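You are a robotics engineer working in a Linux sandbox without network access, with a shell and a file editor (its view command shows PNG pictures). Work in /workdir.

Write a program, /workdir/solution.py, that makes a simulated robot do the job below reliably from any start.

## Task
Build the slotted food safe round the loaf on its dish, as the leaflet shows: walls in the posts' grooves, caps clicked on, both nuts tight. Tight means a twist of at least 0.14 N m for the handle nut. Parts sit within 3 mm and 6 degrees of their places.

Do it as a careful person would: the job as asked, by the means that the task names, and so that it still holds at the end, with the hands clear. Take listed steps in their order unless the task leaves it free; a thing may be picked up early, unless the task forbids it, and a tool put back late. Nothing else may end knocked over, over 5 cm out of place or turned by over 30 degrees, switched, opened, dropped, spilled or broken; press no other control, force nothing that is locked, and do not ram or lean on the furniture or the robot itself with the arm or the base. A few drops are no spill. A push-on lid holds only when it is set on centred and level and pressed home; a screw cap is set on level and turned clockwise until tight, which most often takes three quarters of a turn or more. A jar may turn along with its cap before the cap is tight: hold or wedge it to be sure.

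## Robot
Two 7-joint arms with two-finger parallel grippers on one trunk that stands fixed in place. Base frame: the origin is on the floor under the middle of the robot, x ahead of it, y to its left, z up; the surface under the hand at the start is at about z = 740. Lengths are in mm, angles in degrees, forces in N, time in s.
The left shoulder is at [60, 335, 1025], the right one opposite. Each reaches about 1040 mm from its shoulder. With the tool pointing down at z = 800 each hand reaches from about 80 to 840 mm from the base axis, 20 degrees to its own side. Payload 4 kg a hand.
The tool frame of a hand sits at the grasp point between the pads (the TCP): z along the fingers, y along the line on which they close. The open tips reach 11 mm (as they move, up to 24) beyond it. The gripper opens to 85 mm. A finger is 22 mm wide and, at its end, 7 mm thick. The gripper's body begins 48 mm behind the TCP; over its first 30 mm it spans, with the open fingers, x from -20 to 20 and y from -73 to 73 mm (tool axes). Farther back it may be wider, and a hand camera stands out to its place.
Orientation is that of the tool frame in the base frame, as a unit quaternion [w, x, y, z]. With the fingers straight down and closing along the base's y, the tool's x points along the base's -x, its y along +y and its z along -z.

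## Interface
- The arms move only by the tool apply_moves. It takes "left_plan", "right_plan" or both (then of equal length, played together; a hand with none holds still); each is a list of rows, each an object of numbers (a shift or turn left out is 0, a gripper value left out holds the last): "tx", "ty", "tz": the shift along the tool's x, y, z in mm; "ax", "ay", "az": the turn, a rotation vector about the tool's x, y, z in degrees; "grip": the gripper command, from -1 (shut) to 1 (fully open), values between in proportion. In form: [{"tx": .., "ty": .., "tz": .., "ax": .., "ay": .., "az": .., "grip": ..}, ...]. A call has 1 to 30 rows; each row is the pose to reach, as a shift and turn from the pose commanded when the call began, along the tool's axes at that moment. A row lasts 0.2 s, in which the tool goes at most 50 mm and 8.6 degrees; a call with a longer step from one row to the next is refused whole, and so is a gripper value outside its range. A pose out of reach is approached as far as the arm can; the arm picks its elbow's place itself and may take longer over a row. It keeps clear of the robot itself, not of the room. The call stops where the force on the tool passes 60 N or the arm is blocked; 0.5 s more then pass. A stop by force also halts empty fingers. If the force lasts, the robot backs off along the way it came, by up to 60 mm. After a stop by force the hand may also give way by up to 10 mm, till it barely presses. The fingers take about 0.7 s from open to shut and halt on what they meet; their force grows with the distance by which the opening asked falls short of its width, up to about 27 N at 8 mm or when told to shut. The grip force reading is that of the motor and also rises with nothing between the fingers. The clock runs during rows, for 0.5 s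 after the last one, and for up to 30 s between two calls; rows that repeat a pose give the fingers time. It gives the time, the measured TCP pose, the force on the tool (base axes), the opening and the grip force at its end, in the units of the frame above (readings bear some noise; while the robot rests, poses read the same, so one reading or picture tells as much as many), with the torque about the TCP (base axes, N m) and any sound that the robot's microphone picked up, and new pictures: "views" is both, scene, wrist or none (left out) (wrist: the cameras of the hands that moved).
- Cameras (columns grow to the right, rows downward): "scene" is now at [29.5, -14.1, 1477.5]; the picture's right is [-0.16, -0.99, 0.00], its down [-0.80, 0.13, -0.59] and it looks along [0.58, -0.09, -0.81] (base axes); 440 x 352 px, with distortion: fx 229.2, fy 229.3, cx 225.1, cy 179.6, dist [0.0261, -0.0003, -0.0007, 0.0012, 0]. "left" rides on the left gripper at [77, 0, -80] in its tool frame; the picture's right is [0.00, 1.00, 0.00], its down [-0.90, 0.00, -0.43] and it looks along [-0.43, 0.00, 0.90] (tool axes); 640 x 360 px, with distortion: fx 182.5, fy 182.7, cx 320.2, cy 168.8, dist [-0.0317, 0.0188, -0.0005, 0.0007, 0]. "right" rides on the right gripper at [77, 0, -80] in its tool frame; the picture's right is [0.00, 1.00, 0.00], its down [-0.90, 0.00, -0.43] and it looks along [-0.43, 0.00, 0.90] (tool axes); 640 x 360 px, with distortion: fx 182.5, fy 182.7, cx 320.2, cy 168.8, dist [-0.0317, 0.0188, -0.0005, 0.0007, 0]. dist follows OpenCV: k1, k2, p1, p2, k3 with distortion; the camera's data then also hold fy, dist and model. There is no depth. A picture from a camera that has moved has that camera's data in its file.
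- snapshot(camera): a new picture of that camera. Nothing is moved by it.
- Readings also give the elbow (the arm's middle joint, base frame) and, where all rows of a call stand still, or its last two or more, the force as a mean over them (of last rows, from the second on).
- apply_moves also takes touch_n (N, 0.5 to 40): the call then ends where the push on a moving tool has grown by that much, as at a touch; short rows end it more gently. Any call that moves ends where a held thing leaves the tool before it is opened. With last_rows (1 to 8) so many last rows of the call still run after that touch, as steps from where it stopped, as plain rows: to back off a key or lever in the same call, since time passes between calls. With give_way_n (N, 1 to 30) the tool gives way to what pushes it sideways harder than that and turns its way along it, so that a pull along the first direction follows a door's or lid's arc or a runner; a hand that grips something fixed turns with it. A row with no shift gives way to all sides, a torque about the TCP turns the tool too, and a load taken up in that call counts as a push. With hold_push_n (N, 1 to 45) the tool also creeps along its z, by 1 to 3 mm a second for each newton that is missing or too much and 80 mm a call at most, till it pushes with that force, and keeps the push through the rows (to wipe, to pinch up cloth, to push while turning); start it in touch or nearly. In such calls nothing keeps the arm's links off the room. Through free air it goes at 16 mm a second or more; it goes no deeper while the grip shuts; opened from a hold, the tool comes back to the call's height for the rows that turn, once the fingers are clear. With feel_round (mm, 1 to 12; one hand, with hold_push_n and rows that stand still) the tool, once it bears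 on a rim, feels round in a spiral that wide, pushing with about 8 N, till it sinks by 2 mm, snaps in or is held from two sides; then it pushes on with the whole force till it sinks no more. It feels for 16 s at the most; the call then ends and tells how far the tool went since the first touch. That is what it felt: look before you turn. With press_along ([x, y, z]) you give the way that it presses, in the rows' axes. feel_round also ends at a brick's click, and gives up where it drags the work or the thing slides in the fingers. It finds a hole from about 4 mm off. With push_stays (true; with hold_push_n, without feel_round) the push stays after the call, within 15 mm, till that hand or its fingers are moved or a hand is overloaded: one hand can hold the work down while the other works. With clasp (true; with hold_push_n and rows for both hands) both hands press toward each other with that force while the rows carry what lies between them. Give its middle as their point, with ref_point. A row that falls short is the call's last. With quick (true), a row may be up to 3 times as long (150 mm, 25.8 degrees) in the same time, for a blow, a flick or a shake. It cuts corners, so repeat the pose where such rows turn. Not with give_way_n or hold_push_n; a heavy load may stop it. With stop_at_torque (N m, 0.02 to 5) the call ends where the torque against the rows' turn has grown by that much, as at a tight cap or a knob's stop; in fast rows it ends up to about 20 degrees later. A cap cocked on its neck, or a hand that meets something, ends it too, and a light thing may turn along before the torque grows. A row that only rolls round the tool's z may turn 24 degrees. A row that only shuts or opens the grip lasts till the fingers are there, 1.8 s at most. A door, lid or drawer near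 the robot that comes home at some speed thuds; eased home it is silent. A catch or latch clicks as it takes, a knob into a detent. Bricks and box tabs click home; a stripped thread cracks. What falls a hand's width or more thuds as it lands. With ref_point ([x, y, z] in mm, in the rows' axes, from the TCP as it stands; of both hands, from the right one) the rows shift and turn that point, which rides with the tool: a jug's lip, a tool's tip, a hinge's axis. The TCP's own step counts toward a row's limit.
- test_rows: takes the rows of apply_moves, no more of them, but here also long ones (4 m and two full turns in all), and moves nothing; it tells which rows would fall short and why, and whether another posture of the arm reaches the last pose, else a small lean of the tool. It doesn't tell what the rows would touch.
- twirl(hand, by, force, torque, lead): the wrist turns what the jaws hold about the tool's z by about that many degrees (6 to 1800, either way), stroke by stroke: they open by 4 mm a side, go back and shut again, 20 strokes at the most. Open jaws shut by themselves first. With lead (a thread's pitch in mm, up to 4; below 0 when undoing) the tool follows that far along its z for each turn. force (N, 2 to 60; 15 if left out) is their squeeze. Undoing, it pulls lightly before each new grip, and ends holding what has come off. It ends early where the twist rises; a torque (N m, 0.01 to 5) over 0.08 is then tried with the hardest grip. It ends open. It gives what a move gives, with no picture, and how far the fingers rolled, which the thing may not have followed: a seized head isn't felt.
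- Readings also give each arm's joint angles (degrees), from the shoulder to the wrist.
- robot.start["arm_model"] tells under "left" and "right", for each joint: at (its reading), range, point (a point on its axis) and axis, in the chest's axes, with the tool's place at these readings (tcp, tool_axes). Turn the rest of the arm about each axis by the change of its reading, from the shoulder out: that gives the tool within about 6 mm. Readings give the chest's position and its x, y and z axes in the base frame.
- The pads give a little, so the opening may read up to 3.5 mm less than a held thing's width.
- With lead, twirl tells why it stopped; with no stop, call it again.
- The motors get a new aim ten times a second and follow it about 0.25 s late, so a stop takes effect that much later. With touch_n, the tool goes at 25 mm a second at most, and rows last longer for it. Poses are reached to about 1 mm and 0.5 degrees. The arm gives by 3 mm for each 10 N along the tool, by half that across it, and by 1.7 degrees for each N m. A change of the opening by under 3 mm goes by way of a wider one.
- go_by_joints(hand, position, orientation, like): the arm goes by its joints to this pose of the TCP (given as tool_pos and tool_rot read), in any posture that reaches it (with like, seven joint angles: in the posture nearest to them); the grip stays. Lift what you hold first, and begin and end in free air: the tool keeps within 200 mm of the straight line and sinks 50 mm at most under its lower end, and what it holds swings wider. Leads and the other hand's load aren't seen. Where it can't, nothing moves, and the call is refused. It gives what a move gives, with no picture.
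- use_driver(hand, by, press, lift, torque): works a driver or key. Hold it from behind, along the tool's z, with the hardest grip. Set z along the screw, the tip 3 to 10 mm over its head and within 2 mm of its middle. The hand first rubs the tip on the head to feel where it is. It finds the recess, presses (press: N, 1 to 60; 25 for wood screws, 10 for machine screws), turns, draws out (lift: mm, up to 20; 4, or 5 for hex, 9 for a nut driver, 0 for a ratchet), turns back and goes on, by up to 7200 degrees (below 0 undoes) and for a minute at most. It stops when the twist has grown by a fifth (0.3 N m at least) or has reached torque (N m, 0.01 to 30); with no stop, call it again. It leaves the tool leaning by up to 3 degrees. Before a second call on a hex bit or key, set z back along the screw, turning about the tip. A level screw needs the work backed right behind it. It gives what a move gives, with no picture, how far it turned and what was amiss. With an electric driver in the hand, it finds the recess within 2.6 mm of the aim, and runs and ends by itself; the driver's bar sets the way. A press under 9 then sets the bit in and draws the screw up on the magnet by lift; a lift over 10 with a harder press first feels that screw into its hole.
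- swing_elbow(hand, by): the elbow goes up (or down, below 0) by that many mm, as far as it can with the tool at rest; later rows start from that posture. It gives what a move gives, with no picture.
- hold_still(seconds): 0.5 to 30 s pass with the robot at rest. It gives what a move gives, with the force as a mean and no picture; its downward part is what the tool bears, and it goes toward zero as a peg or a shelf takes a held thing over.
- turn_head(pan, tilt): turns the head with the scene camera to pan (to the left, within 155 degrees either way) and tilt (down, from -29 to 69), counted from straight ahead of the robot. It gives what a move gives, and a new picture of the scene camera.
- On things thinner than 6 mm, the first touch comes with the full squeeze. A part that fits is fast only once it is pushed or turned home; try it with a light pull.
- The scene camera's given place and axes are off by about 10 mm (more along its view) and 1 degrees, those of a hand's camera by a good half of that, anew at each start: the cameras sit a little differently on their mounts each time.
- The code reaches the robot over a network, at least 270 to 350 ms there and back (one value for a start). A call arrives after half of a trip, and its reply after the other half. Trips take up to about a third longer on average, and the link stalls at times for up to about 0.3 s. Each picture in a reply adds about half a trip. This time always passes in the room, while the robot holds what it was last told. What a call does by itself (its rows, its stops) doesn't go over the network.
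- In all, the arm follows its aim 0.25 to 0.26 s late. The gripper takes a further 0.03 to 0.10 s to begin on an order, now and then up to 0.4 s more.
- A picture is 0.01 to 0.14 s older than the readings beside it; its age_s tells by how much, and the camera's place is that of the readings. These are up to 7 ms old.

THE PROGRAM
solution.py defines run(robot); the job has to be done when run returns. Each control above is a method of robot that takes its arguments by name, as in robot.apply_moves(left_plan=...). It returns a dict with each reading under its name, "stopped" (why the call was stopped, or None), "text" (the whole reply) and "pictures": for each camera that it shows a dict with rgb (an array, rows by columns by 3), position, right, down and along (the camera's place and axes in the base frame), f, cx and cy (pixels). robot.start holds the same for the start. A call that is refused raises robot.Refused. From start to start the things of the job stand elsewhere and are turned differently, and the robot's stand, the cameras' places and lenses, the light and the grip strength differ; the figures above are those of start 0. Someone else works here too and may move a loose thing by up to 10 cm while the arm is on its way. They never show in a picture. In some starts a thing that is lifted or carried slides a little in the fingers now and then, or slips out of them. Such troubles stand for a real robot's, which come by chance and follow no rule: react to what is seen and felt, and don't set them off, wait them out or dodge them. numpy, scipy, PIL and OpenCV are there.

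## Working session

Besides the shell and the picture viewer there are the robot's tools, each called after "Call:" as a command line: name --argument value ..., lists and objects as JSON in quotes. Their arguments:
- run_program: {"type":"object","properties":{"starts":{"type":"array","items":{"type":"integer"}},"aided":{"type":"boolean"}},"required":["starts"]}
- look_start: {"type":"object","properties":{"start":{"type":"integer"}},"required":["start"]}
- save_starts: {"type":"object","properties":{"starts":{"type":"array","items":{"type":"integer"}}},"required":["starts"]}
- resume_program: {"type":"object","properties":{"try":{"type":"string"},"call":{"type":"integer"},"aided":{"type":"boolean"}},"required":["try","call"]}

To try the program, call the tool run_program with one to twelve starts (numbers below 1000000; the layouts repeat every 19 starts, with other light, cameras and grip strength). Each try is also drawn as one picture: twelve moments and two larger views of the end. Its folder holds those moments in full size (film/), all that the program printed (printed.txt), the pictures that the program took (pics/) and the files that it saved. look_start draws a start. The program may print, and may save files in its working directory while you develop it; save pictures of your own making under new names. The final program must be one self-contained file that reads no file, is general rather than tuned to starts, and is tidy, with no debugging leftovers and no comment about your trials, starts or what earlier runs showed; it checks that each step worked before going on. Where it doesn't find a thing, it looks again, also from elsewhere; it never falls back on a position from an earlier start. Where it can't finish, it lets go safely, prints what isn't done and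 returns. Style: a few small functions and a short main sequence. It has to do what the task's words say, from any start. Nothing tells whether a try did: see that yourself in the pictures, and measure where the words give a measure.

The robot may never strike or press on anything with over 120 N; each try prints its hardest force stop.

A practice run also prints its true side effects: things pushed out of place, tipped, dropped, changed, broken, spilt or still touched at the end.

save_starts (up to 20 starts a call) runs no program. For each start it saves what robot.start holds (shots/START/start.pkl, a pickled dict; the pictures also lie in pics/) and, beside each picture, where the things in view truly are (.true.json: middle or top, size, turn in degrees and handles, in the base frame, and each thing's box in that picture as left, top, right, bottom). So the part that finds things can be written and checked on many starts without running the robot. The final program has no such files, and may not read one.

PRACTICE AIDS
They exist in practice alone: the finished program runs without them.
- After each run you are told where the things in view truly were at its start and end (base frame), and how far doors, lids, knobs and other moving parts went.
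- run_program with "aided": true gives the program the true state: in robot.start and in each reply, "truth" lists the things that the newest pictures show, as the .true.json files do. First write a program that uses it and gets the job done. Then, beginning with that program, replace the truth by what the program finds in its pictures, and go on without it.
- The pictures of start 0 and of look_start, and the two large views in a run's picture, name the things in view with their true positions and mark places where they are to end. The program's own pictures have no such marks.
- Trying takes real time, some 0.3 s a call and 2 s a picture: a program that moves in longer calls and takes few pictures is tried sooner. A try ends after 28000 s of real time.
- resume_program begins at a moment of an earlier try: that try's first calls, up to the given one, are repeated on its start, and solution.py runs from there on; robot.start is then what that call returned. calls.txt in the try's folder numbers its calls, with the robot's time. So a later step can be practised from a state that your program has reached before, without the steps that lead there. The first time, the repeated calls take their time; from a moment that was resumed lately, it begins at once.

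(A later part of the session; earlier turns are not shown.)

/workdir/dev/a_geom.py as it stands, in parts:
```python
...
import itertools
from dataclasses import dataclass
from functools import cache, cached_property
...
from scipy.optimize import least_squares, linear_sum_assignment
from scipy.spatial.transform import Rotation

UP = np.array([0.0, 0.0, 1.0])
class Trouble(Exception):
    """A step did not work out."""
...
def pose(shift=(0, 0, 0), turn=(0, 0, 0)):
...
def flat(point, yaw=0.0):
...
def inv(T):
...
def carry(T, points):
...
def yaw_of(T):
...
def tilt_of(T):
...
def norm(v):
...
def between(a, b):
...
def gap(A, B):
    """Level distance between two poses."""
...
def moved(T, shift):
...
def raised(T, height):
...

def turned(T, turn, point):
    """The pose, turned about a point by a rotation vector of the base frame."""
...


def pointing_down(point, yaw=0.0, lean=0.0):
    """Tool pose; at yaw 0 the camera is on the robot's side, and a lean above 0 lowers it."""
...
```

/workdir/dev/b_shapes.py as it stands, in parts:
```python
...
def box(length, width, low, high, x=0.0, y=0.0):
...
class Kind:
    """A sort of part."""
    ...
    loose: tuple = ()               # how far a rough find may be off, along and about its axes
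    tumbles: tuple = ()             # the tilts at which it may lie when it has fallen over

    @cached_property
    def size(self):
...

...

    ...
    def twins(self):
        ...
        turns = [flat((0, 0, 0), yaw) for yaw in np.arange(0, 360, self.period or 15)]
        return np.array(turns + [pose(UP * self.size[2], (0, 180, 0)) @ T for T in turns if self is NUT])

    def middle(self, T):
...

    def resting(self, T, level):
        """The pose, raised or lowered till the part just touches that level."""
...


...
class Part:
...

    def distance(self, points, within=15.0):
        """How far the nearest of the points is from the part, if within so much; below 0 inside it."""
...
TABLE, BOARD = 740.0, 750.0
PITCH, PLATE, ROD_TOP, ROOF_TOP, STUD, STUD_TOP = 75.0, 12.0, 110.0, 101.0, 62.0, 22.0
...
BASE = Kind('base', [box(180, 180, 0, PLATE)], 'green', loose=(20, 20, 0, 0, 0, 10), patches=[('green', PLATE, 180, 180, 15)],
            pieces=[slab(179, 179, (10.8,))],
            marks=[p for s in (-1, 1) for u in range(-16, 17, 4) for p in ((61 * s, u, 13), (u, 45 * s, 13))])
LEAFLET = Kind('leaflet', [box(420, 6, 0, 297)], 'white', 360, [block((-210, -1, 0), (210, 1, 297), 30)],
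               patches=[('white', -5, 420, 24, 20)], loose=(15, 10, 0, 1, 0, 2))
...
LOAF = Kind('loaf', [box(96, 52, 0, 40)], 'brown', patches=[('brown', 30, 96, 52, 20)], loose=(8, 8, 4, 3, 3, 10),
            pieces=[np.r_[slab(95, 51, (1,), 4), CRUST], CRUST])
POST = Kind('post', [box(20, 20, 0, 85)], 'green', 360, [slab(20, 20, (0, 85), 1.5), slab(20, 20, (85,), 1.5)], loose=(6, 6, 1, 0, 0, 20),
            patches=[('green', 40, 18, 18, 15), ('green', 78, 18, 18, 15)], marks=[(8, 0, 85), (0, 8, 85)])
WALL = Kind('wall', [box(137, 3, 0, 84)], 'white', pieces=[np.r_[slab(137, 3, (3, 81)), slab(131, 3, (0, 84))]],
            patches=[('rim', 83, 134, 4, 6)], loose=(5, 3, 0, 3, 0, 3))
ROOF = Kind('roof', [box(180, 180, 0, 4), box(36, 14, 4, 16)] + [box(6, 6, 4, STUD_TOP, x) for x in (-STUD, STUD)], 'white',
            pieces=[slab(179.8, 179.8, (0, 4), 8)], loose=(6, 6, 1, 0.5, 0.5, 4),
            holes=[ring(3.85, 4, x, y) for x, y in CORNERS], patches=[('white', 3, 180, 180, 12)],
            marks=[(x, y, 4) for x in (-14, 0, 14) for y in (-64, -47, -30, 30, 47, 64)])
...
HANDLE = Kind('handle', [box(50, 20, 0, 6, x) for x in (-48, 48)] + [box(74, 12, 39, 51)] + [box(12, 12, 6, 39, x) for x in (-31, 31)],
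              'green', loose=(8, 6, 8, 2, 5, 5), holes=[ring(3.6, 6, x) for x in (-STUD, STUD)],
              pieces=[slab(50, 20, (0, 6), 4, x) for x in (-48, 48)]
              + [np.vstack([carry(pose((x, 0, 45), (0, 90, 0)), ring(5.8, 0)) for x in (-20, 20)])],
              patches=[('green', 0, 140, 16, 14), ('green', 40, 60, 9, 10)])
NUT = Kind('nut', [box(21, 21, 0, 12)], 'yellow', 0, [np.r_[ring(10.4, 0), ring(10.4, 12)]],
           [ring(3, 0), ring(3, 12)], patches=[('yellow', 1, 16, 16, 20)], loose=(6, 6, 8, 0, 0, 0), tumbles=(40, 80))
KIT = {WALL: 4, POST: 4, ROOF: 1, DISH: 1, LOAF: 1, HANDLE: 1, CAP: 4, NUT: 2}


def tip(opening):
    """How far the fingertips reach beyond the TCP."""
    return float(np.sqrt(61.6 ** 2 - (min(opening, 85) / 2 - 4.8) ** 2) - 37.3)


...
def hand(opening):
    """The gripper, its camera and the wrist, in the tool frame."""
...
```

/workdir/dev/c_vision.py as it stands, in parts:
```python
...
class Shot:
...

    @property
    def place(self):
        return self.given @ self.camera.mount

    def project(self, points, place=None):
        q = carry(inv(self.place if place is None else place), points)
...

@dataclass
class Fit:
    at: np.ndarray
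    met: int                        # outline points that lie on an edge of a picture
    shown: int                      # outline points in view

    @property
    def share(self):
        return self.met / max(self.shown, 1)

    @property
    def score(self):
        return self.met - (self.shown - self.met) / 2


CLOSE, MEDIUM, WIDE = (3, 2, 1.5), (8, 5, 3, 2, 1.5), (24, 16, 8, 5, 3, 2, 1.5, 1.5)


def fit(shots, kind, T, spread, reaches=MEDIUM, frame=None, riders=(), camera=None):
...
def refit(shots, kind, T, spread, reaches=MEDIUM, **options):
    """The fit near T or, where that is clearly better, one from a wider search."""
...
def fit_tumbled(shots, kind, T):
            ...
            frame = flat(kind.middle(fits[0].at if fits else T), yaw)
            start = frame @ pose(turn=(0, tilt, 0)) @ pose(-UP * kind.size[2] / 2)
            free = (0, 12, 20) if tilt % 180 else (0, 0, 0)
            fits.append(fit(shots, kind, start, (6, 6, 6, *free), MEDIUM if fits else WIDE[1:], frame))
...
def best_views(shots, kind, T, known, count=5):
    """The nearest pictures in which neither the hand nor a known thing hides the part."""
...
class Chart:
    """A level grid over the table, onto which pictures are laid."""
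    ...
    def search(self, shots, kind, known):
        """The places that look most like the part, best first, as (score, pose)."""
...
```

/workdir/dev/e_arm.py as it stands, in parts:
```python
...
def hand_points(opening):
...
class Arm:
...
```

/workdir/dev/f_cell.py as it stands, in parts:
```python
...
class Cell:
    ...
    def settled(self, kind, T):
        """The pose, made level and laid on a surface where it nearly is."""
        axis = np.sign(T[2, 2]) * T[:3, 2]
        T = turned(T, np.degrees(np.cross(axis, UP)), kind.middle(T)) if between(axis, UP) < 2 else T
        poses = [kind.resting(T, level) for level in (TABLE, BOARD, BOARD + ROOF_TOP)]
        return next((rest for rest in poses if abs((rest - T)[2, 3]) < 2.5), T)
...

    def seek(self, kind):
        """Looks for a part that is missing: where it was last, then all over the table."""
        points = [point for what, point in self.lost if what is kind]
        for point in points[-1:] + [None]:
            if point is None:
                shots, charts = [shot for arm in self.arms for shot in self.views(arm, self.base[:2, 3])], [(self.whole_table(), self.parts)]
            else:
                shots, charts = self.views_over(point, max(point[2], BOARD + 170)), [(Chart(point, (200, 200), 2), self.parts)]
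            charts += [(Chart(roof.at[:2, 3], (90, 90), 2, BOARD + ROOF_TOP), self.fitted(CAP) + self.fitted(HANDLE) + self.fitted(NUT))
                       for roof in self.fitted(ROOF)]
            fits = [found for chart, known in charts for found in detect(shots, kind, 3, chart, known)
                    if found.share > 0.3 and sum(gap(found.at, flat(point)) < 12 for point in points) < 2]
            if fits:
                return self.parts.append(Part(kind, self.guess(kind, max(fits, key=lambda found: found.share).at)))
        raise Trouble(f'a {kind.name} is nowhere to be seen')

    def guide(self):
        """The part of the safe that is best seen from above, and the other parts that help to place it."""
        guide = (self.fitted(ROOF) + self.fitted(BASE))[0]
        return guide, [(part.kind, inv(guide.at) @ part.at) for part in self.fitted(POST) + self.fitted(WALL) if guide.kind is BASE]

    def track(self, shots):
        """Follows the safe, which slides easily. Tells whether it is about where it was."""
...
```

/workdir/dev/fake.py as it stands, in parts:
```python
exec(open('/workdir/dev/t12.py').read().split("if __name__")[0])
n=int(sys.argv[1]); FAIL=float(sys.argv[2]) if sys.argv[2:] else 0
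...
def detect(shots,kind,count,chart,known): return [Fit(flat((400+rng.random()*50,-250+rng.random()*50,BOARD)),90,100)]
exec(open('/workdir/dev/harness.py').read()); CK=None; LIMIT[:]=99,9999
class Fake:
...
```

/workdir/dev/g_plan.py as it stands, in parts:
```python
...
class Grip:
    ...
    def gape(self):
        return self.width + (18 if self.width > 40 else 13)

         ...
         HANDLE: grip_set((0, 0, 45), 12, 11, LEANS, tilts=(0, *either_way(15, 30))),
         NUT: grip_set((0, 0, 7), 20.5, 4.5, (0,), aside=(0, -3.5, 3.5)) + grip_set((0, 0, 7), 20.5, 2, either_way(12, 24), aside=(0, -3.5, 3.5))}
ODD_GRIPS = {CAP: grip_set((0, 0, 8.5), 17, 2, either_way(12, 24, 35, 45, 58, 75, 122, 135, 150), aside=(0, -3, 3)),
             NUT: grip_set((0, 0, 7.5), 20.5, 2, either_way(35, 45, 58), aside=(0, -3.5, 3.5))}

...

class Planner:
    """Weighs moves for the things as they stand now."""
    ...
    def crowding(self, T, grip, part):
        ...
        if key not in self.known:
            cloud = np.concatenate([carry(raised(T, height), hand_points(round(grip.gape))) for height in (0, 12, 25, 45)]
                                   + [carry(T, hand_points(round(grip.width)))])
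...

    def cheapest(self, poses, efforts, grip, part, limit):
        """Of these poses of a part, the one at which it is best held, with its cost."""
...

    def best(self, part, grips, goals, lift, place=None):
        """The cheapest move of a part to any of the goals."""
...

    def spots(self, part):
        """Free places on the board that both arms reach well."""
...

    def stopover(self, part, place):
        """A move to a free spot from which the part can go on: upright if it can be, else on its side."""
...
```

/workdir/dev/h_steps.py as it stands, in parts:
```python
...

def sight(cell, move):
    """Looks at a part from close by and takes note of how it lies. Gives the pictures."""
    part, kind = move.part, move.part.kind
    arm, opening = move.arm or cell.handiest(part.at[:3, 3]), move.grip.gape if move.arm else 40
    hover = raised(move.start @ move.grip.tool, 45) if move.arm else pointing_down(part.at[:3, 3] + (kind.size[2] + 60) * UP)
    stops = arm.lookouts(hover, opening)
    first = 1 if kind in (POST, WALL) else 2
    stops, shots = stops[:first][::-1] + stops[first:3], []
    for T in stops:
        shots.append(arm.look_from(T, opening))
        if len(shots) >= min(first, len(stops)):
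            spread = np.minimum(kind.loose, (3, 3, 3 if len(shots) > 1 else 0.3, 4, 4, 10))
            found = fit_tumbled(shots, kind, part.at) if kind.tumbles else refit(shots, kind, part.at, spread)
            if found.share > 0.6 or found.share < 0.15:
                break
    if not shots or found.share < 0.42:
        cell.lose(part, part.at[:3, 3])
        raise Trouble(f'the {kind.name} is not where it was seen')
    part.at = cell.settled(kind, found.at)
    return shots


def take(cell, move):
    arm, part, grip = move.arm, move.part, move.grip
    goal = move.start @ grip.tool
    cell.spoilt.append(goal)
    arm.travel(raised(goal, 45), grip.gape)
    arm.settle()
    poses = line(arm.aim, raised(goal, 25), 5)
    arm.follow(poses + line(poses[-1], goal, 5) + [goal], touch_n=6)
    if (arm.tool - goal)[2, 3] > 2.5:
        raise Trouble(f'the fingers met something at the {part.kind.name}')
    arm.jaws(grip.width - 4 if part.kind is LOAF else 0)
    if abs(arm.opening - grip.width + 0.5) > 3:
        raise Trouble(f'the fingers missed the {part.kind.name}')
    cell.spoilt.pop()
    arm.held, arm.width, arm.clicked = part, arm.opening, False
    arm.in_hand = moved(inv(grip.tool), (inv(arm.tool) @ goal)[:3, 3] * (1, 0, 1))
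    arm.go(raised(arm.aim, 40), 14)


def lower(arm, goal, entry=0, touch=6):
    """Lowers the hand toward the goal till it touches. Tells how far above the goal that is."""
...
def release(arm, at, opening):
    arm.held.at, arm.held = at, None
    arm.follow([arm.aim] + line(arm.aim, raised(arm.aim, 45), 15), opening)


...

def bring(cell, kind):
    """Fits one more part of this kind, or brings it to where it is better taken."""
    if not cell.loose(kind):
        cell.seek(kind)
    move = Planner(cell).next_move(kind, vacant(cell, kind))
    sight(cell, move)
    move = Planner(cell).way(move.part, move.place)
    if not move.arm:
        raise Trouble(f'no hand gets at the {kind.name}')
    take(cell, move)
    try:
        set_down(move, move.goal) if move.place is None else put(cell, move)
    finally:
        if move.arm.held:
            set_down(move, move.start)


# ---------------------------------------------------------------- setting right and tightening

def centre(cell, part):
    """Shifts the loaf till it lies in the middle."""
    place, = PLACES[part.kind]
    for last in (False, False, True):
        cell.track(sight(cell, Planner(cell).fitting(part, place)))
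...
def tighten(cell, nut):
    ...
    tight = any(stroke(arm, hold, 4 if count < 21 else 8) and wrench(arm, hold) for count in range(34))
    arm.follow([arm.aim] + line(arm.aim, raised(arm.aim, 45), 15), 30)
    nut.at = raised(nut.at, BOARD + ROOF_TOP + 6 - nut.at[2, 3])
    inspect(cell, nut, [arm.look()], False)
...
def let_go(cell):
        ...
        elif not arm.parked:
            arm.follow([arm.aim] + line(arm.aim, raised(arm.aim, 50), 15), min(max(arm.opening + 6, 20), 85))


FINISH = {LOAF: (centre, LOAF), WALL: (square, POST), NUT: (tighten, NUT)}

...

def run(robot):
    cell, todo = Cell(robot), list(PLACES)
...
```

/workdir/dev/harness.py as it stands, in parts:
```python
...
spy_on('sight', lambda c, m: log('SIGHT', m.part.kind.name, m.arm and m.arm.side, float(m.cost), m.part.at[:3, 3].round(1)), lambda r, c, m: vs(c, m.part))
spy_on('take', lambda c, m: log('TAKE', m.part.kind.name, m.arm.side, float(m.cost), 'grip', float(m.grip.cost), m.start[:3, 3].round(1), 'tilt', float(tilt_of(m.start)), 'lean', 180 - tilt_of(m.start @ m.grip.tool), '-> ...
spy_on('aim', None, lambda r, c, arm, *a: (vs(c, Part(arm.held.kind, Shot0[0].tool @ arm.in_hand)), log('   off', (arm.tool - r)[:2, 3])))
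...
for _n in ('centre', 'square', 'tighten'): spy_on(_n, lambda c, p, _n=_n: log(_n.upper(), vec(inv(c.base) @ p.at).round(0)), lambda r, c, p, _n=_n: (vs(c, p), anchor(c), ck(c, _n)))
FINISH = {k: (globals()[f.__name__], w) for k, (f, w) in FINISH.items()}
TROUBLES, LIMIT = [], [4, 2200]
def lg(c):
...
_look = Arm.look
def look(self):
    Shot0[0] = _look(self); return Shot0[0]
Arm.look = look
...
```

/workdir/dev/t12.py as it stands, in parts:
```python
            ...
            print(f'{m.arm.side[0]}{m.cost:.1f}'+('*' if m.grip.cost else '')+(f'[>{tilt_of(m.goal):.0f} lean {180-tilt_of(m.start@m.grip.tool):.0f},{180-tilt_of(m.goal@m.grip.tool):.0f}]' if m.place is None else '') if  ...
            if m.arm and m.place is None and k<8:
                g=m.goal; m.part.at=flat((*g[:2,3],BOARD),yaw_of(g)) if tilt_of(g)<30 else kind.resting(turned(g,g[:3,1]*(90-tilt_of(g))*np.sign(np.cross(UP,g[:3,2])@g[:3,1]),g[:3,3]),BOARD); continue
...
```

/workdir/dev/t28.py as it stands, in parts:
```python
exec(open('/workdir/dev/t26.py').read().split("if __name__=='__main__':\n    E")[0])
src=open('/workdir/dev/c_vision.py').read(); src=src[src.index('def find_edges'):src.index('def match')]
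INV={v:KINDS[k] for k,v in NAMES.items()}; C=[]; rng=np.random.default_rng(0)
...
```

```bash
cd /workdir; mkdir -p dev_old3; cp dev/[a-h]_*.py dev_old3/; cat sub.py; cat > /tmp/e1.py <<'E'
from sub import sub
sub('a', '''from scipy.spatial.transform import Rotation
''', '''from scipy.spatial.distance import cdist
from scipy.spatial.transform import Rotation
''')
sub('a', '''def turned(T, turn, point):''', '''def withdrawn(T, distance):
    """The tool pose, moved as steeply upward as it can go with something between the open fingers."""
    way = UP - T[:3, 1] * T[2, 1]
    return moved(T, way / norm(way) * distance)


def turned(T, turn, point):''')

sub('b', '''    tumbles: tuple = ()             # the tilts at which it may lie when it has fallen over
''', '''    tumbles: tuple = ()             # the tilts at which a small round part may lie
    flip: tuple = ()                # the turn after which it looks the same upside down
''')
sub('b', '''[pose(UP * self.size[2], (0, 180, 0)) @ T for T in turns if self is NUT]''', '''[pose(UP * self.size[2], self.flip) @ T for T in turns if self.flip]''')
sub('b', '''    def resting(self, T, level):''', '''    def centred(self, T):
        """The pose at which the part has its middle at T."""
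        return T @ pose(-UP * self.size[2] / 2)

    def resting(self, T, level):''')
sub('b', '''    def distance(self, points, within=15.0):''', '''    @property
    def fallen(self):
        return tilt_of(self.at) > 15

    def distance(self, points, within=15.0):''')
sub('b', '''marks=[(8, 0, 85), (0, 8, 85)])''', '''marks=[(8, 0, 85), (0, 8, 85)], flip=(127.28, 127.28, 0))''')
sub('b', '''loose=(5, 3, 0, 3, 0, 3))''', '''loose=(5, 3, 0, 3, 0, 3), flip=(180, 0, 0))''')
sub('b', '''tumbles=(40, 80))''', '''tumbles=(40, 80), flip=(0, 180, 0))''')
sub('b', '''CAP: 4, NUT: 2}
''', '''CAP: 4, NUT: 2}

# how the tall parts look from above when they have fallen over, and the turns by which they fall
LYING = {WALL: (Kind('wall', [box(137, 84, 0, 3)], patches=[('white', 5, 130, 78, 12)]), [(90, 0, 0)]),
         POST: (Kind('post', [box(85, 20, 0, 20)], patches=[('green', 14, 80, 18, 15)]), [(0, 90, 0)]),
         HANDLE: (Kind('handle', [box(146, 51, 0, 20)], patches=[('green', 8, 110, 44, 12)]), [(95, 0, 0), (-95, 0, 0)])}
''')

sub('c', '''            start = frame @ pose(turn=(0, tilt, 0)) @ pose(-UP * kind.size[2] / 2)
''', '''            start = kind.centred(frame @ pose(turn=(0, tilt, 0)))
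''')
open('/workdir/dev/c_vision.py', 'a').write('''

def detect_fallen(shots, kind, chart, known):
    """Fits for a part that lies or leans anyhow."""
    look, falls = LYING.get(kind, (kind, [(0, 0, 0)]))
    slants = [(0, 0, 0)] + [sign * np.array(slant) for sign in (-1, 1) for slant in ((25, 0, 0), (0, 20, 0), (55, 0, 0), (0, 45, 0))]
    for _, T in itertools.islice(chart.search(shots, look, known), 0 if kind.tumbles else 2):
        views = best_views(shots, kind, kind.centred(T @ pose(turn=falls[0])), known)
        for fall, slant in itertools.product(falls, slants):
            start = kind.resting(kind.centred(T @ pose(turn=slant) @ pose(turn=fall)), chart.level)
            yield fit(views, kind, start, (15,) * 6, WIDE, flat(kind.middle(start)))
''')

sub('f', '''        """The pose, made level and laid on a surface where it nearly is."""
        axis = np.sign(T[2, 2]) * T[:3, 2]
        T = turned(T, np.degrees(np.cross(axis, UP)), kind.middle(T)) if between(axis, UP) < 2 else T
''', '''        """The pose, right way up if either way will do, made level and laid on a surface where it nearly is."""
        T = max(T @ kind.twins, key=lambda twin: round(twin[2, 2], 1))
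        axis = max([*T[:3, :3].T, *-T[:3, :3].T], key=lambda axis: axis[2])
        T = turned(T, np.degrees(np.cross(axis, UP)), kind.middle(T)) if between(axis, UP) < 2 else T
''')
s = open('/workdir/dev/f_cell.py').read()
a, b = s.index('    def seek(self, kind):'), s.index('    def guide(self):')
s = s[:a] + '''    def seek(self, kind):
        """Looks for a part that is missing: where it was last, then all over the table."""
        for point in [point for what, point in self.lost if what is kind][-1:]:
            if self.discover(kind, self.views_over(point, max(point[2], BOARD + 170)), Chart(point, (200, 200), 2)):
                return
        self.discover(kind, [shot for arm in self.arms for shot in self.views(arm, self.base[:2, 3])], self.whole_table())

    def discover(self, kind, shots, chart):
        """Takes note of a part that lies on the chart or on the safe, where none is known or was missed twice. Tells whether there is one."""
        safe = Chart(self.base[:2, 3], (110, 110), 2, BOARD + (ROOF_TOP if self.fitted(ROOF) else 50))
        alike = [part for part in self.parts if part.kind is LEAFLET or part.kind.colour == kind.colour and part.kind is not BASE]
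        missed = [flat(point) for what, point in self.lost if what is kind]
        fits = [found for chart, known in ((chart, self.parts), (safe, alike))
                for found in [*detect(shots, kind, 3, chart, known), *detect_fallen(shots, kind, chart, known)]
                if found.share > (0.3 if kind.tumbles else 0.42) and sum(gap(found.at, T) < 12 for T in missed) < 3
                and not any(part.distance(kind.middle(found.at)[None]) < 0 for part in alike)]
        if fits:
            best = max(fits, key=lambda found: found.met / (found.shown + 40)).at
            self.parts.append(Part(kind, self.guess(kind, best) if kind.tumbles else self.settled(kind, best)))
        return bool(fits)

''' + s[b:]
open('/workdir/dev/f_cell.py', 'w').write(s)

sub('g', '''        return self.width + (18 if self.width > 40 else 13)''', '''        return min(self.width + (18 if self.width > 40 else 13), 85.2)''')
sub('g', '''aside=(0, -3.5, 3.5))}

# where''', '''aside=(0, -3.5, 3.5)),
             POST: grip_set((0, 0, 68), 20, 2, (25, 35, 45, 55, -60), (0, 90, 180, 270))
             + grip_set((0, 0, 45), 20, 2, (35, 45), (0, 90, 180, 270))}
PASSING_GRIPS = {WALL: grip_set((45, 0, 42), 84, 0.7, (0,), (0, 180), either_way(90))
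                 + grip_set((58, 0, 22), 3, 10, (-90,)) + grip_set((58, 0, 22), 3, 10, (90,), (180,)),
                 HANDLE: grip_set((58, 0, 3), 6, 4, (0,), (0, 180), either_way(90))}
MEETING = (430, 0, 990)

# where''')
s = open('/workdir/dev/g_plan.py').read()
a = s.index('@dataclass\nclass Move:')
b = s.index('class Planner:')
s = s[:a] + '''@dataclass
class Move:
    cost: float
    part: Part
    place: np.ndarray               # where the part is to end, in the base's frame
    arm: Arm = None
    grip: Grip = None
    start: np.ndarray = None
    goal: np.ndarray = None
    final: bool = False             # whether the goal is the place, and not a stop on the way
    onward: 'Move' = None           # the other hand's move, where the goal is in the air


def cheapest(moves):
    return min(moves, key=lambda move: move.cost)


''' + s[b:]
s = s.replace("carry(raised(T, height), hand_points(round(grip.gape))) for height in (0, 12, 25, 45)", "carry(withdrawn(T, height), hand_points(round(grip.gape))) for height in (0, 12, 25, 45)")
s = s.replace('def cheapest(self, poses', 'def easiest(self, poses')
a = s.index('    def best(self')
b = s.index('    def spots(self')
s = s[:a] + '''    def best(self, part, place, grips, starts, goals, lift, arms=None):
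        """The cheapest move of a part from any of the starts to any of the goals."""
        starts, goals, best = np.reshape(starts, (-1, 4, 4)), np.reshape(goals, (-1, 4, 4)), Move(np.inf, part, place)
        for grip, arm in itertools.product(sorted(grips, key=lambda grip: grip.cost), arms or self.cell.arms):
            if grip.cost >= best.cost or not len(starts) * len(goals):
                break
            takes, puts = self.effort(arm, starts @ grip.tool, 45), self.effort(arm, goals @ grip.tool, lift)
            if grip.cost + takes.min() + puts.min() < best.cost:
                take, start = self.easiest(starts, takes, grip, part, best.cost - grip.cost - puts.min())
                put, goal = self.easiest(goals, puts, grip, part, best.cost - grip.cost - take if take < np.inf else 0)
                if goal is not None:
                    best = Move(grip.cost + take + put, part, place, arm, grip, start, goal)
        return best

    def fitting(self, part, place, starts=None, arms=None):
        """A move right into the place. A post has to stand before that, to show its grooves."""
        kind = part.kind
        if starts is None:
            starts = [] if kind is POST and part.fallen else part.at @ kind.twins
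        return replace(self.best(part, place, GRIPS[kind], starts, self.cell.base @ place @ kind.twins, ENTRY[kind] + 15, arms), final=True)

''' + s[b:]
a = s.index('    def stopover(self')
s = s[:a] + '''    def stopover(self, part, place, at):
        """A move from there to a free spot from which the part can go on: upright if it can be, else on its side."""
        kind = part.kind
        spots = [spot for spot in self.spots(part) if self.fitting(part, place, flat(spot) @ kind.twins).cost < 6][:3]
        ways = [([0], range(0, 360, 30)), (either_way(18), range(0, 360, 30)), (either_way(90, 108), either_way(60, 90, 120))]
        for tilts, yaws in ways if kind.tumbles else ways[:1]:
            goals = [kind.resting(flat(spot, yaw) @ pose(turn=(0, tilt, 0)), BOARD) for spot in spots for yaw in yaws for tilt in tilts]
            move = self.best(part, place, GRIPS[kind] + ODD_GRIPS.get(kind, []), at @ kind.twins, goals, 30)
            if move.arm:
                break
        return move

    def handovers(self, part, place):
        """Moves that pass a fallen part in the air to the other hand, each hand leaning to its own side."""
        kind = part.kind
        spots = [flat(spot, yaw) for spot in self.spots(part) for yaw in range(0, 360, 90)] or self.cell.base @ place @ kind.twins
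        for giver, onward in [(arm, self.fitting(part, place, spots, [self.cell.other(arm)])) for arm in self.cell.arms]:
            for grip in PASSING_GRIPS[kind] if onward.arm else []:
                a, b = grip.tool[:3, 2], onward.grip.tool[:3, 2]
                turn = Rotation.align_vectors([-UP, (0, giver.sign, 0)], [a + b, b - a])[0].as_rotvec(degrees=True)
                goals = np.array([kind.centred(flat(MEETING, yaw) @ pose(turn=turn)) for yaw in range(-40, 41, 10)])
                efforts = self.effort(giver, goals @ grip.tool, 0) + self.effort(onward.arm, goals @ onward.grip.tool, 70)
                if efforts.min() < np.inf and cdist(*[carry(g.tool, hand_points(round(g.gape))) for g in (grip, onward.grip)]).min() > 15:
                    move = self.best(part, place, [grip], part.at @ kind.twins, goals[efforts.argmin()], 0, [giver])
                    yield replace(move, cost=move.cost + efforts.min() + onward.cost, onward=onward)

    def way(self, part, place):
        """The next move that brings a part toward a place. A small part in a tight spot is at last taken anyhow, as if it stood."""
        kind, move = part.kind, self.fitting(part, place)
        if move.cost < 4.5:
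            return move
        detours = list(self.handovers(part, place)) if kind in PASSING_GRIPS and part.fallen else []
        detours += [self.stopover(part, place, part.at)] if kind is not WALL else []
        if kind.tumbles and not move.arm and not detours[0].arm:
            detours.append(self.stopover(part, place, kind.centred(flat(kind.middle(part.at)))))
        return cheapest([move] + [replace(detour, cost=detour.cost + 3) for detour in detours])

    def next_move(self, kind, places):
        """The move of a part toward a place of the safe that leaves the other parts a way too."""
        table = [[self.fitting(part, place) for part in self.cell.loose(kind)] for place in places]
        moves = [table[i][j] for i, j in zip(*linear_sum_assignment([[min(move.cost, 99) for move in row] for row in table]))]
        return cheapest(moves if cheapest(moves).cost < 4.5 else [self.way(move.part, move.place) for move in moves])
'''
open('/workdir/dev/g_plan.py', 'w').write(s)
sub('a', 'from dataclasses import dataclass', 'from dataclasses import dataclass, replace')

s = open('/workdir/dev/h_steps.py').read()
a, b = s.index('def sight('), s.index('def lower(')
s = s[:a] + '''def sight(cell, move):
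    """Looks at a part from close by and takes note of how it lies. Gives the pictures."""
    part, kind = move.part, move.part.kind
    arm, opening = move.arm or cell.handiest(part.at[:3, 3]), move.grip.gape if move.arm else 40
    hover = raised(move.start @ move.grip.tool, 45) if move.arm else pointing_down((0, 0, 0))
    if not move.arm or part.fallen and not kind.tumbles:
        hover[:3, 3] = *kind.middle(part.at)[:2], part.top + 60
    stops = arm.lookouts(hover, opening)
    first = 1 if kind in (POST, WALL) and not part.fallen else 2
    stops, shots = stops[:first][::-1] + stops[first:3], []
    for T in stops:
        shots.append(arm.look_from(T, opening))
        if len(shots) >= min(first, len(stops)):
            spread = np.minimum(4 if part.fallen else kind.loose, (3, 3, 3 if len(shots) > 1 else 0.3, 4, 4, 10))
            found = fit_tumbled(shots, kind, part.at) if kind.tumbles else refit(shots, kind, part.at, spread)
            if found.share > 0.6 or found.share < 0.15:
                break
    if not shots or found.share < 0.42:
        cell.lose(part, part.at[:3, 3])
        raise Trouble(f'the {kind.name} is not where it was seen')
    part.at = cell.settled(kind, found.at)
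    return shots


def reach_in(arm, goal):
    poses = line(arm.aim, withdrawn(goal, 25), 5)
    arm.follow(poses + line(poses[-1], goal, 5) + [goal], touch_n=6)
    if (arm.tool - goal)[2, 3] > 2.5:
        raise Trouble('the fingers met something')


def straddle(arm, goal):
    """For a part almost as wide as the fingers open: one of them comes down beside it and pushes it along while the other sinks."""
    toe = pose((0, 42.7, tip(85)))

    def tool(aside, depth, tilt):
        return goal @ toe @ pose((0, aside, depth), (tilt, 0, 0)) @ inv(toe)

    arm.follow(line(arm.aim, tool(4, -8, 5), 5) + line(tool(4, -8, 5), tool(4, 4, 5), 1.5), touch_n=3)
    depth = (inv(goal @ toe) @ arm.aim @ toe)[2, 3]
    if depth < -2.5:
        raise Trouble('the fingers met something')
    arm.follow([tool(aside, depth, tilt) for aside, tilt in zip(np.linspace(3, -5, 9), (5, 5, 5, 5, 5, 3.5, 2, 1, 0))], touch_n=20)


def grasp(move, goal):
    """Shuts the fingers on the part, which the tool would hold as planned if it were at the goal."""
    arm, part, grip = move.arm, move.part, move.grip
    arm.jaws(grip.width - 4 if part.kind is LOAF else 0)
    if abs(arm.opening - grip.width + 0.5) > (10 if part.kind.tumbles and not move.final else 3) or arm.opening < 1:
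        raise Trouble(f'the fingers missed the {part.kind.name}')
    arm.held, arm.width, arm.clicked = part, arm.opening, False
    arm.in_hand = moved(inv(grip.tool), (inv(arm.tool) @ goal)[:3, 3] * (1, 0, 1))


def take(cell, move):
    arm, goal = move.arm, move.start @ move.grip.tool
    cell.spoilt.append(goal)
    arm.travel(withdrawn(goal, 45), move.grip.gape)
    arm.settle()
    (straddle if move.grip.width > 80 else reach_in)(arm, goal)
    grasp(move, goal)
    cell.spoilt.pop()
    arm.go(raised(arm.aim, 40), 14)


def hand_over(move):
    """Passes the held part to the other hand. Gives that hand's move."""
    giver, taker, gape = move.arm, move.onward.arm, move.onward.grip.gape + 12
    giver.travel(move.goal @ inv(giver.in_hand))
    goal = giver.tool @ giver.in_hand @ move.onward.grip.tool
    if not taker.proceed(withdrawn(goal, 100), gape):
        raise Trouble('the hands do not meet')
    taker.settle()
    try:
        reach_in(taker, goal)
        grasp(move.onward, goal)
        giver.held = None
    finally:
        (giver if taker.held else taker).back_off(100, move.grip.gape if taker.held else gape)
    return move.onward


''' + s[b:]
open('/workdir/dev/h_steps.py', 'w').write(s)
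sub('e', '''    def look(self):
        shot =''', '''    def back_off(self, distance, opening):
        """Opens the fingers and draws them away."""
        self.follow([self.aim] + line(self.aim, withdrawn(self.aim, distance), 15), opening)

    def look(self):
        shot =''')
sub('h', '''    arm.follow([arm.aim] + line(arm.aim, raised(arm.aim, 45), 15), opening)
''', '''    arm.back_off(45, opening)
''')
sub('h', '''    arm.follow([arm.aim] + line(arm.aim, raised(arm.aim, 45), 15), 30)
''', '''    arm.back_off(45, 30)
''')
sub('h', '''            arm.follow([arm.aim] + line(arm.aim, raised(arm.aim, 50), 15), min(max(arm.opening + 6, 20), 85))
''', '''            arm.back_off(50, np.clip(arm.opening + 6, 20, 85))
''')
s = open('/workdir/dev/h_steps.py').read()
a, b = s.index('def bring('), s.index('# ---------------------------------------------------------------- setting right')
s = s[:a] + '''def bring(cell, kind):
    """Fits one more part of this kind, or brings it to where it is better taken."""
    if len(cell.loose(kind) + cell.fitted(kind)) < KIT[kind]:
        cell.seek(kind)
    if not cell.loose(kind):
        raise Trouble(f'a {kind.name} is nowhere to be seen')
    move = Planner(cell).next_move(kind, vacant(cell, kind))
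    sight(cell, move)
    move = Planner(cell).way(move.part, move.place)
    if not move.arm:
        raise Trouble(f'no hand gets at the {kind.name}')
    take(cell, move)
    try:
        move = hand_over(move) if move.onward else move
        put(cell, move) if move.final else set_down(move, move.goal)
    finally:
        if move.arm.held:
            set_down(move, move.start)
    if kind is POST and not move.final:
        cell.lose(move.part, move.goal[:3, 3])


''' + s[b:]
a, b = s.index('FINISH = {'), s.index('def run(')
s = s[:a] + '''FINISH = {LOAF: centre, POST: square, NUT: tighten}
FINISHED_AFTER = {LOAF: [LOAF], WALL: [POST, LOAF], NUT: [NUT]}


def build(cell, kind):
    """Fits all parts of a kind and does the work that follows. After trouble it makes sure of the safe and goes on."""
    troubles = []
    for _ in range(3 * KIT[kind] + 12):
        unfinished = [part for what in FINISHED_AFTER.get(kind, []) for part in cell.fitted(what) if not part.finished]
        try:
            if vacant(cell, kind):
                bring(cell, kind)
            elif unfinished:
                FINISH[unfinished[0].kind](cell, unfinished[0])
                unfinished[0].finished = True
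            else:
                return
        except Trouble as trouble:
            print(f'Trouble: {trouble}')
            troubles.append(str(trouble))
            let_go(cell)
            if troubles.count(str(trouble)) > 3:
                raise
            cell.find_safe()
            for loaf in cell.fitted(LOAF):
                loaf.finished = False
    raise Trouble(f'too many attempts at the {kind.name}')


''' + s[b:]
open('/workdir/dev/h_steps.py', 'w').write(s)
sub('/workdir/dev/harness.py', "'STOP' if m.place is None else ''", "'' if m.final else 'PASS' if m.onward else 'STOP'")
sub('/workdir/dev/harness.py', "FINISH = {k: (globals()[f.__name__], w) for k, (f, w) in FINISH.items()}" , "FINISH = {LOAF: centre, POST: square, NUT: tighten}")
sub('/workdir/dev/harness.py', "TROUBLES, LIMIT = [], [4, 2200]", '''spy_on('hand_over', lambda m: log('HAND_OVER', vec(m.goal).round()))
_discover = Cell.discover
def discover(c, kind, shots, chart):
    QUIET.append(1); t = time.process_time(); r = _discover(c, kind, shots, chart); QUIET.pop(); p = c.parts[-1]
    log('DISCOVER', kind.name, len(shots), f'cpu {time.process_time() - t:.0f}', *((kind.middle(p.at).round(1), 'tilt', float(tilt_of(p.at)), 'yaw', yaw_of(p.at)) if r else ['nothing']))
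    if r: vs(c, p)
    return r
Cell.discover = discover
TROUBLES, LIMIT = [], [4, 2200]''')
sub('/workdir/dev/t12.py', "if m.place is None else ''", "if not m.final else ''")
sub('/workdir/dev/t12.py', "m.arm and m.place is None and", "m.arm and not m.final and")
E
PYTHONPATH=/workdir python3 /tmp/e1.py; grep -n "FINISH" dev/harness.py; cat dev/x7.py dev/x6.py | cut -c1-220; tail -c 900 dev/known.txt | tail -n 12 | cut -c1-250 | grep -v "^KNOWN"
```

```text
def sub(f,a,b):
    f=f if '/' in f else [x for x in __import__('glob').glob(f'/workdir/dev/{f}_*.py')][0]
    s=open(f).read(); assert s.count(a)==1,(f,a,s.count(a)); open(f,'w').write(s.replace(a,b))
109:FINISH = {LOAF: centre, POST: square, NUT: tighten}

def experiment(cell):
    for arm in cell.arms: arm.by_joints(arm.tool, arm.read('joint angles').tolist())
    move = Planner(cell).next_move(WALL, vacant(cell, WALL)); sight(cell, move)
    move = Planner(cell).way(move.part, move.place); take(cell, move)
    arm=move.arm; place=inv(cell.base)@move.goal; E=85
    arm.travel(raised(move.goal @ inv(arm.in_hand), 113))
    def down(): return (-arm.aim[2, :3]).tolist()
    def H(goal): return float((arm.tool-goal)[2,3])
    def tap(goal,touch,top=2.5):
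        return arm.follow([raised(goal,E+h) for h in np.arange(top,-6.1,-0.7)],touch_n=touch)
    def shifted(goal,x,y,yaw):
        P=goal@arm.in_hand; return P@flat((x,y,0),yaw)@inv(arm.in_hand)
    tests=[('tap',(0,0,0)),('push',(0,2.2,0)),('push',(0,-2.2,0.5)),('tap',(0,2.2,0)),('push',(1.5,2,-0.7)),('tap',(-1.5,-2,0.7)),('push',(-2,-2.5,0)),('tap',(0,0,0))]
    for how,off in tests:
        g0=aim(cell,arm,place,E+5); goal=shifted(g0,*off); log('TEST',how,off)
        blocked=tap(goal,2); log('E first',blocked,H(goal),(inv(g0@arm.in_hand)@arm.tool@arm.in_hand)[:2,3].round(1))
        for y in (1.3,-1.3,2.6,-2.6,0,3.6,-3.6):
            if not blocked: break
            g=shifted(goal,0,y,0)
            if how=='tap':
                arm.follow([raised(moved(goal,(*(arm.aim-goal)[:2,3],0)),E+2.5),raised(g,E+2.5)])
                blocked=tap(g,2)
            else:
                to=raised(g,(arm.aim-g)[2,3])
                arm.follow(line(arm.aim,to,0.4)+[to],hold_push_n=2.5,press_along=down()); blocked=H(goal)>E-4.5
            log('E',how,y,blocked,H(goal),(inv(g0@arm.in_hand)@arm.tool@arm.in_hand)[:2,3].round(1))
        arm.go(raised(arm.tool,E+20-H(goal)),8)
        ck(cell,'test')
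def experiment(cell):
    for arm in cell.arms[::-1]: arm.unwind(arm.home).park()
    arm=cell.arms[1]; R=cell.robot
    A,B=pointing_down((463,268,960),90),pointing_down((490,-76,960),87)
    cell.state=R.go_by_joints(hand='left',position=A[:3,3].tolist(),orientation=np.roll(Rotation.from_matrix(A[:3,:3]).as_quat(),1).tolist(),like=arm.read('joint angles').tolist())
    C=[A]
    def go(poses,tag,**o):
        steps=[inv(C[0])@T for T in poses]
        cell.state=R.apply_moves(left_plan=[dict(zip(('tx','ty','tz','ax','ay','az'),map(float,vec(T)))) for T in steps],**o); C[0]=poses[-1]
        log('E',tag,(arm.tool-C[0])[:3,3].round(1),turn_of(arm.tool@inv(C[0])).round(2),cell.state['stopped'] or '')
    go([A],'start')
    for k,(step,rep) in enumerate(((45,3),(45,3),(45,3),(45,3),(45,0),(45,0),(25,3),(25,3))):
        G=B if k%2==0 else A
        ps=line(C[0],G,step)
        if rep==0: ps=ps[:-1]+line(ps[-2],G,12)+[G]
        go(ps+[G]*rep,f'travel {step} {rep}')
        if k in (0,1): go([G],'  still'); go([G]*5,'  still5')
        G2=moved(G,(1,-1,-24)); go(line(G,raised(G2,4),5)+[G2]*2,'  down',**({'touch_n':6} if k%4<2 else {}))
        go([raised(G2,-h) for h in (2,4,6,8)],'  lower',touch_n=6)
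        go([raised(G2,-h) for h in (10,12)],'  lower',touch_n=6)
    go([C[0]]*3,'push',hold_push_n=3,press_along=[0.17,0,0.98])
T8RBYeljJtUP07BguEdpne/tvvrYtv/7z+MQYYmkDL4PwAAAAAAAAAAAAAAAAAAAAAAAAAAAAAAAAAAAAAAAPA/lHSUYmgGaAlLAIWUaAuHlFKUKEsBSwKFlGoPAQAAiUMQCtej9CYkpL8UrkdhjdSqP5R0lGKGlGgGaAlLAIWUaAuHlFKUKEsBSwRLBIaUag8BAACJQ4DI4OGPx//vPxmo5I5WAXU/Cw/e2Cx9dT/VEbhyE1YHQA8fLrD

def skip_survey(cell):
    st=cell.robot.start; key=np.r_[st['left_tool_pos'],st['right_tool_pos']]
    n=min(KNOWN,key=lambda n:norm(key-KNOWN[n][0])); _,parts,board,base,cams=KNOWN[n]; log('known',n)
    cell.parts=[Part(KINDS[a],b,c) for a,b,c in parts]; cell.board=Part(PLANK,board); cell.base=base
    for arm,(m,c) in zip(cell.arms,cams): arm.camera.mount,arm.camera.cast=m,c
    for arm in cell.arms[::-1]: arm.unwind()
    return n
```

```bash
cd /workdir; sed -i 's/    for arm in cell.arms\[::-1\]: arm.unwind()$/    for arm in cell.arms[::-1]: arm.unwind(arm.home)/' dev/known.txt; cat > dev/t37.py <<'E'
exec(open('/workdir/dev/t12.py').read().split("if __name__")[0])
kind=K[sys.argv[1]]; rng=np.random.default_rng(int(sys.argv[2])); ok=tot=0
for n in ALL[:-1]:
    cell=make(n)
    for k in PLACES:
        if k is kind: break
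        for p,pl in zip(cell.loose(k),PLACES[k]): p.at,p.fitted=cell.base@pl,True
    m=rng.integers(KIT[kind])
    for p,pl in list(zip(cell.loose(kind),PLACES[kind]))[:m]: p.at,p.fitted=cell.base@pl,True
    part=cell.loose(kind)[0]; p0=part.at[:3,3].copy()
    for _ in range(200):
        f=rng.random(); xy=p0*f+cell.base[:3,3]*(1-f)+rng.normal(0,50,3)
        fall=LYING[kind][1][0] if kind in LYING else (0,90,0)
        T=kind.resting(kind.centred(flat(xy,rng.random()*360)@pose(turn=fall)),BOARD)
        pts=carry(T,kind.skin)
        if min(cell.near(pts,5,[part])+[5])>0 and cell.board.distance(np.array([[*xy[:2],745]]))<0: break
    else: print(n,'no place'); continue
    part.at=cell.settled(kind,T); t=time.time(); mv=Planner(cell).way(part,vacant(cell,kind)[0]); tot+=1; ok+=mv.arm is not None
    print(n,m,xy[:2].round(),f'near {min(cell.near(pts,60,[part])+[60]):.0f} cost {mv.cost:.1f}',*((mv.arm.side,'final' if mv.final else 'pass' if mv.onward else 'stop',f'lean {180-tilt_of(mv.start@mv.grip.tool):.0f} {180-tilt_of(mv.goal@mv.grip.tool):.0f}',vec(mv.goal).round()) if mv.arm else ()),f'{time.time()-t:.1f}s',flush=True)
print(ok,tot)
E
export OMP_NUM_THREADS=1 OPENBLAS_NUM_THREADS=1; (python3 dev/t37.py wall 0 > /tmp/w.txt 2>&1; python3 dev/t37.py handle 0 >> /tmp/w.txt 2>&1) & python3 dev/t37.py post 0; wait; cat /tmp/w.txt
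```

```text
0 3 [ 446. -113.] near 1 cost 5.3 left stop lean 35 55 [421.  10. 750.   0.   0. -30.] 0.9s
1 2 [ 292. -110.] near 21 cost 4.6 left stop lean 30 60 [ 543.   91.  750.   -0.   -0. -120.] 1.0s
2 2 [ 366. -116.] near 1 cost inf 0.9s
3 1 [ 391. -116.] near 3 cost inf 0.9s
4 0 [307. 128.] near 26 cost 6.0 right stop lean 35 55 [ 332.  160.  750.   -0.   -0. -120.] 0.8s
5 2 [ 364. -124.] near 13 cost 5.7 right stop lean 30 60 [422.  51. 750.   0.   0. 150.] 0.8s
6 1 [426. -87.] near 4 cost inf 1.0s
7 2 [262. -14.] near 3 cost 4.5 right stop lean 30 60 [512. 130. 750.   0.   0. -30.] 0.8s
8 0 [435.  81.] near 8 cost 5.9 right stop lean 45 45 [511. 141. 750.   0.   0. -30.] 0.9s
9 1 [ 300. -106.] near 2 cost 5.6 left stop lean 35 55 [ 512.  170.  750.   -0.   -0. -120.] 1.0s
10 1 [352. -48.] near 4 cost 6.7 right stop lean 45 45 [382. 111. 750.   0.   0. -30.] 1.1s
11 2 [353.   4.] near 1 cost 5.0 left stop lean 30 60 [521.  90. 750.   0.   0. 150.] 0.9s
12 1 [440. -55.] near 31 cost 4.4 right stop lean 30 60 [471.  99. 750.   0.   0.  30.] 1.2s
14 3 [465.  86.] near 38 cost 4.4 left stop lean 30 60 [541.  70. 750.   0.   0. 150.] 0.8s
15 0 [372.  65.] near 0 cost 6.7 right stop lean 30 60 [501.  90. 750.   0.   0. -30.] 0.9s
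16 0 [369. -80.] near 5 cost inf 1.0s
17 2 [377. -52.] near 0 cost inf 1.1s
18 1 [ 291. -190.] near 2 cost 4.4 left stop lean 35 55 [352.  19. 750.   0.   0.  30.] 0.9s
32 0 [341.  35.] near 3 cost inf 1.0s
13 19
0 3 [581.  35.] near 13 cost 6.8 left pass lean 0 45 [435.  29. 960.  -6. -65. 158.] 0.6s
1 2 [378. 143.] near 5 cost 10.2 left pass lean 0 45 [440.  28. 960. -11. -62. 149.] 0.5s
2 0 [336. 139.] near 30 cost inf 0.6s
3 0 [482.  95.] near 11 cost 6.9 right pass lean 0 45 [ 435.  -29.  960.    6.  -65. -158.] 0.6s
4 2 [364. 179.] near 8 cost 6.8 right pass lean 0 45 [ 435.  -29.  960.    6.  -65. -158.] 0.6s
5 1 [421.  38.] near 2 cost inf 0.6s
6 2 [428. 164.] near 2 cost inf 0.6s
7 2 [411.  98.] near 16 cost 7.7 right pass lean 0 45 [ 435.  -29.  960.    6.  -65. -158.] 0.6s
8 3 [535. 146.] near 3 cost 7.1 right pass lean 0 45 [ 435.  -29.  960.    6.  -65. -158.] 0.6s
9 0 [296. 144.] near 7 cost 7.2 right pass lean 0 45 [ 435.  -29.  960.    6.  -65. -158.] 0.6s
10 0 [389. 105.] near 20 cost inf 0.6s
11 2 [437. 117.] near 9 cost 6.9 right pass lean 0 45 [ 442.  -28.  961.   19.  -63. -154.] 0.6s
12 1 [605. 176.] near 12 cost 8.9 right pass lean 0 45 [ 442.  -28.  961.   19.  -63. -154.] 0.6s
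14 2 [470.  67.] near 2 cost inf 0.6s
15 0 [285.  96.] near 2 cost inf 0.6s
16 3 [506.  72.] near 8 cost inf 0.6s
17 2 [546. 176.] near 2 cost 7.3 left pass lean 0 45 [442.  28. 961. -19. -63. 154.] 0.6s
18 2 [350.  88.] near 0 cost 7.0 right pass lean 0 45 [ 435.  -29.  960.    6.  -65. -158.] 0.6s
32 2 [500.  90.] near 27 cost 6.9 right pass lean 0 45 [ 435.  -29.  960.    6.  -65. -158.] 0.6s
12 19
0 0 [617. 146.] near 17 cost 6.6 left pass lean 5 45 [433.  18. 972.  -6. -65. 158.] 1.4s
1 0 [614. 175.] near 60 cost 6.5 left pass lean 5 45 [433.  18. 972.  -6. -65. 158.] 1.4s
2 0 [546.  84.] near 27 cost inf 1.4s
3 0 [585. 246.] near 7 cost 7.6 left pass lean 5 45 [433.  18. 972.  -6. -65. 158.] 1.4s
4 0 [510. 349.] near 43 cost 6.8 left pass lean 5 45 [437.  17. 972. -19. -63. 154.] 1.4s
5 0 [478.  55.] near 0 cost 6.9 left pass lean 5 45 [433.  18. 972.  -6. -65. 158.] 1.4s
6 0 [631.  90.] near 26 cost 10.9 left pass lean 5 45 [421.  16. 972.  44.  12.  28.] 1.4s
7 0 [564. 243.] near 17 cost 8.2 left pass lean 5 45 [433.  18. 972.  -6. -65. 158.] 1.5s
8 0 [684. 238.] near 60 cost 9.1 left pass lean 5 45 [433.  18. 972.  -6. -65. 158.] 1.6s
9 0 [496.  98.] near 21 cost 7.7 left pass lean 5 45 [433.  18. 972.  -6. -65. 158.] 1.4s
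10 0 [460. 157.] near 7 cost 6.7 left pass lean 5 45 [433.  18. 972.  -6. -65. 158.] 1.4s
11 0 [564. 208.] near 59 cost 7.7 right pass lean 5 45 [ 433.  -18.  972.    6.  -65. -158.] 1.4s
12 0 [655. 151.] near 21 cost 6.6 left pass lean 5 45 [433.  18. 972.  -6. -65. 158.] 1.5s
14 0 [577. 345.] near 60 cost 7.0 left pass lean 5 45 [433.  18. 972.  -6. -65. 158.] 1.4s
15 0 [403.  47.] near 2 cost inf 1.3s
16 0 [554. 268.] near 38 cost 7.2 left pass lean 5 45 [433.  18. 972.  -6. -65. 158.] 1.3s
17 0 [387. 172.] near 45 cost 6.6 right pass lean 5 45 [ 433.  -18.  972.    6.  -65. -158.] 1.3s
18 0 [554.  30.] near 18 cost 6.5 left pass lean 5 45 [433.  18. 972.  -6. -65. 158.] 1.3s
32 0 [369. 121.] near 58 cost 6.6 right pass lean 5 45 [ 433.  -18.  972.    6.  -65. -158.] 1.3s
17 19
```

```bash
cd /workdir; sed -i 's/m=rng.integers(KIT\[kind\])/m=KIT[kind]-1/' dev/t37.py; export OMP_NUM_THREADS=1 OPENBLAS_NUM_THREADS=1; (for s in 1 2 3; do python3 dev/t37.py wall $s; done > /tmp/w.txt 2>&1) & for s in 1 2 3; do python3 dev/t37.py post $s; done | grep -E "inf|^[0-9]+ [0-9]+$"; wait; grep -E "inf|^[0-9]+ [0-9]+$" /tmp/w.txt
```

```text
1 3 [ 380. -145.] near 0 cost inf 1.0s
17 3 [380.  58.] near 5 cost inf 0.8s
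18 3 [267. -99.] near 0 cost inf 0.9s
16 19
9 3 [365. -95.] near 5 cost inf 1.2s
18 3 [ 382. -266.] near 0 cost inf 1.0s
17 19
1 3 [ 341. -113.] near 8 cost inf 1.1s
4 3 [ 389. -171.] near 1 cost inf 0.9s
9 3 [315.  43.] near 5 cost inf 1.0s
17 3 [361. 124.] near 0 cost inf 1.0s
15 19
2 3 [548.  70.] near 3 cost inf 0.6s
6 3 [693.  96.] near 0 cost inf 0.6s
16 18
2 3 [553.  78.] near 4 cost inf 0.5s
17 18
6 3 [603. 174.] near 11 cost inf 0.6s
12 3 [435. 113.] near 1 cost inf 0.6s
15 3 [469.  69.] near 5 cost inf 0.6s
16 19
```

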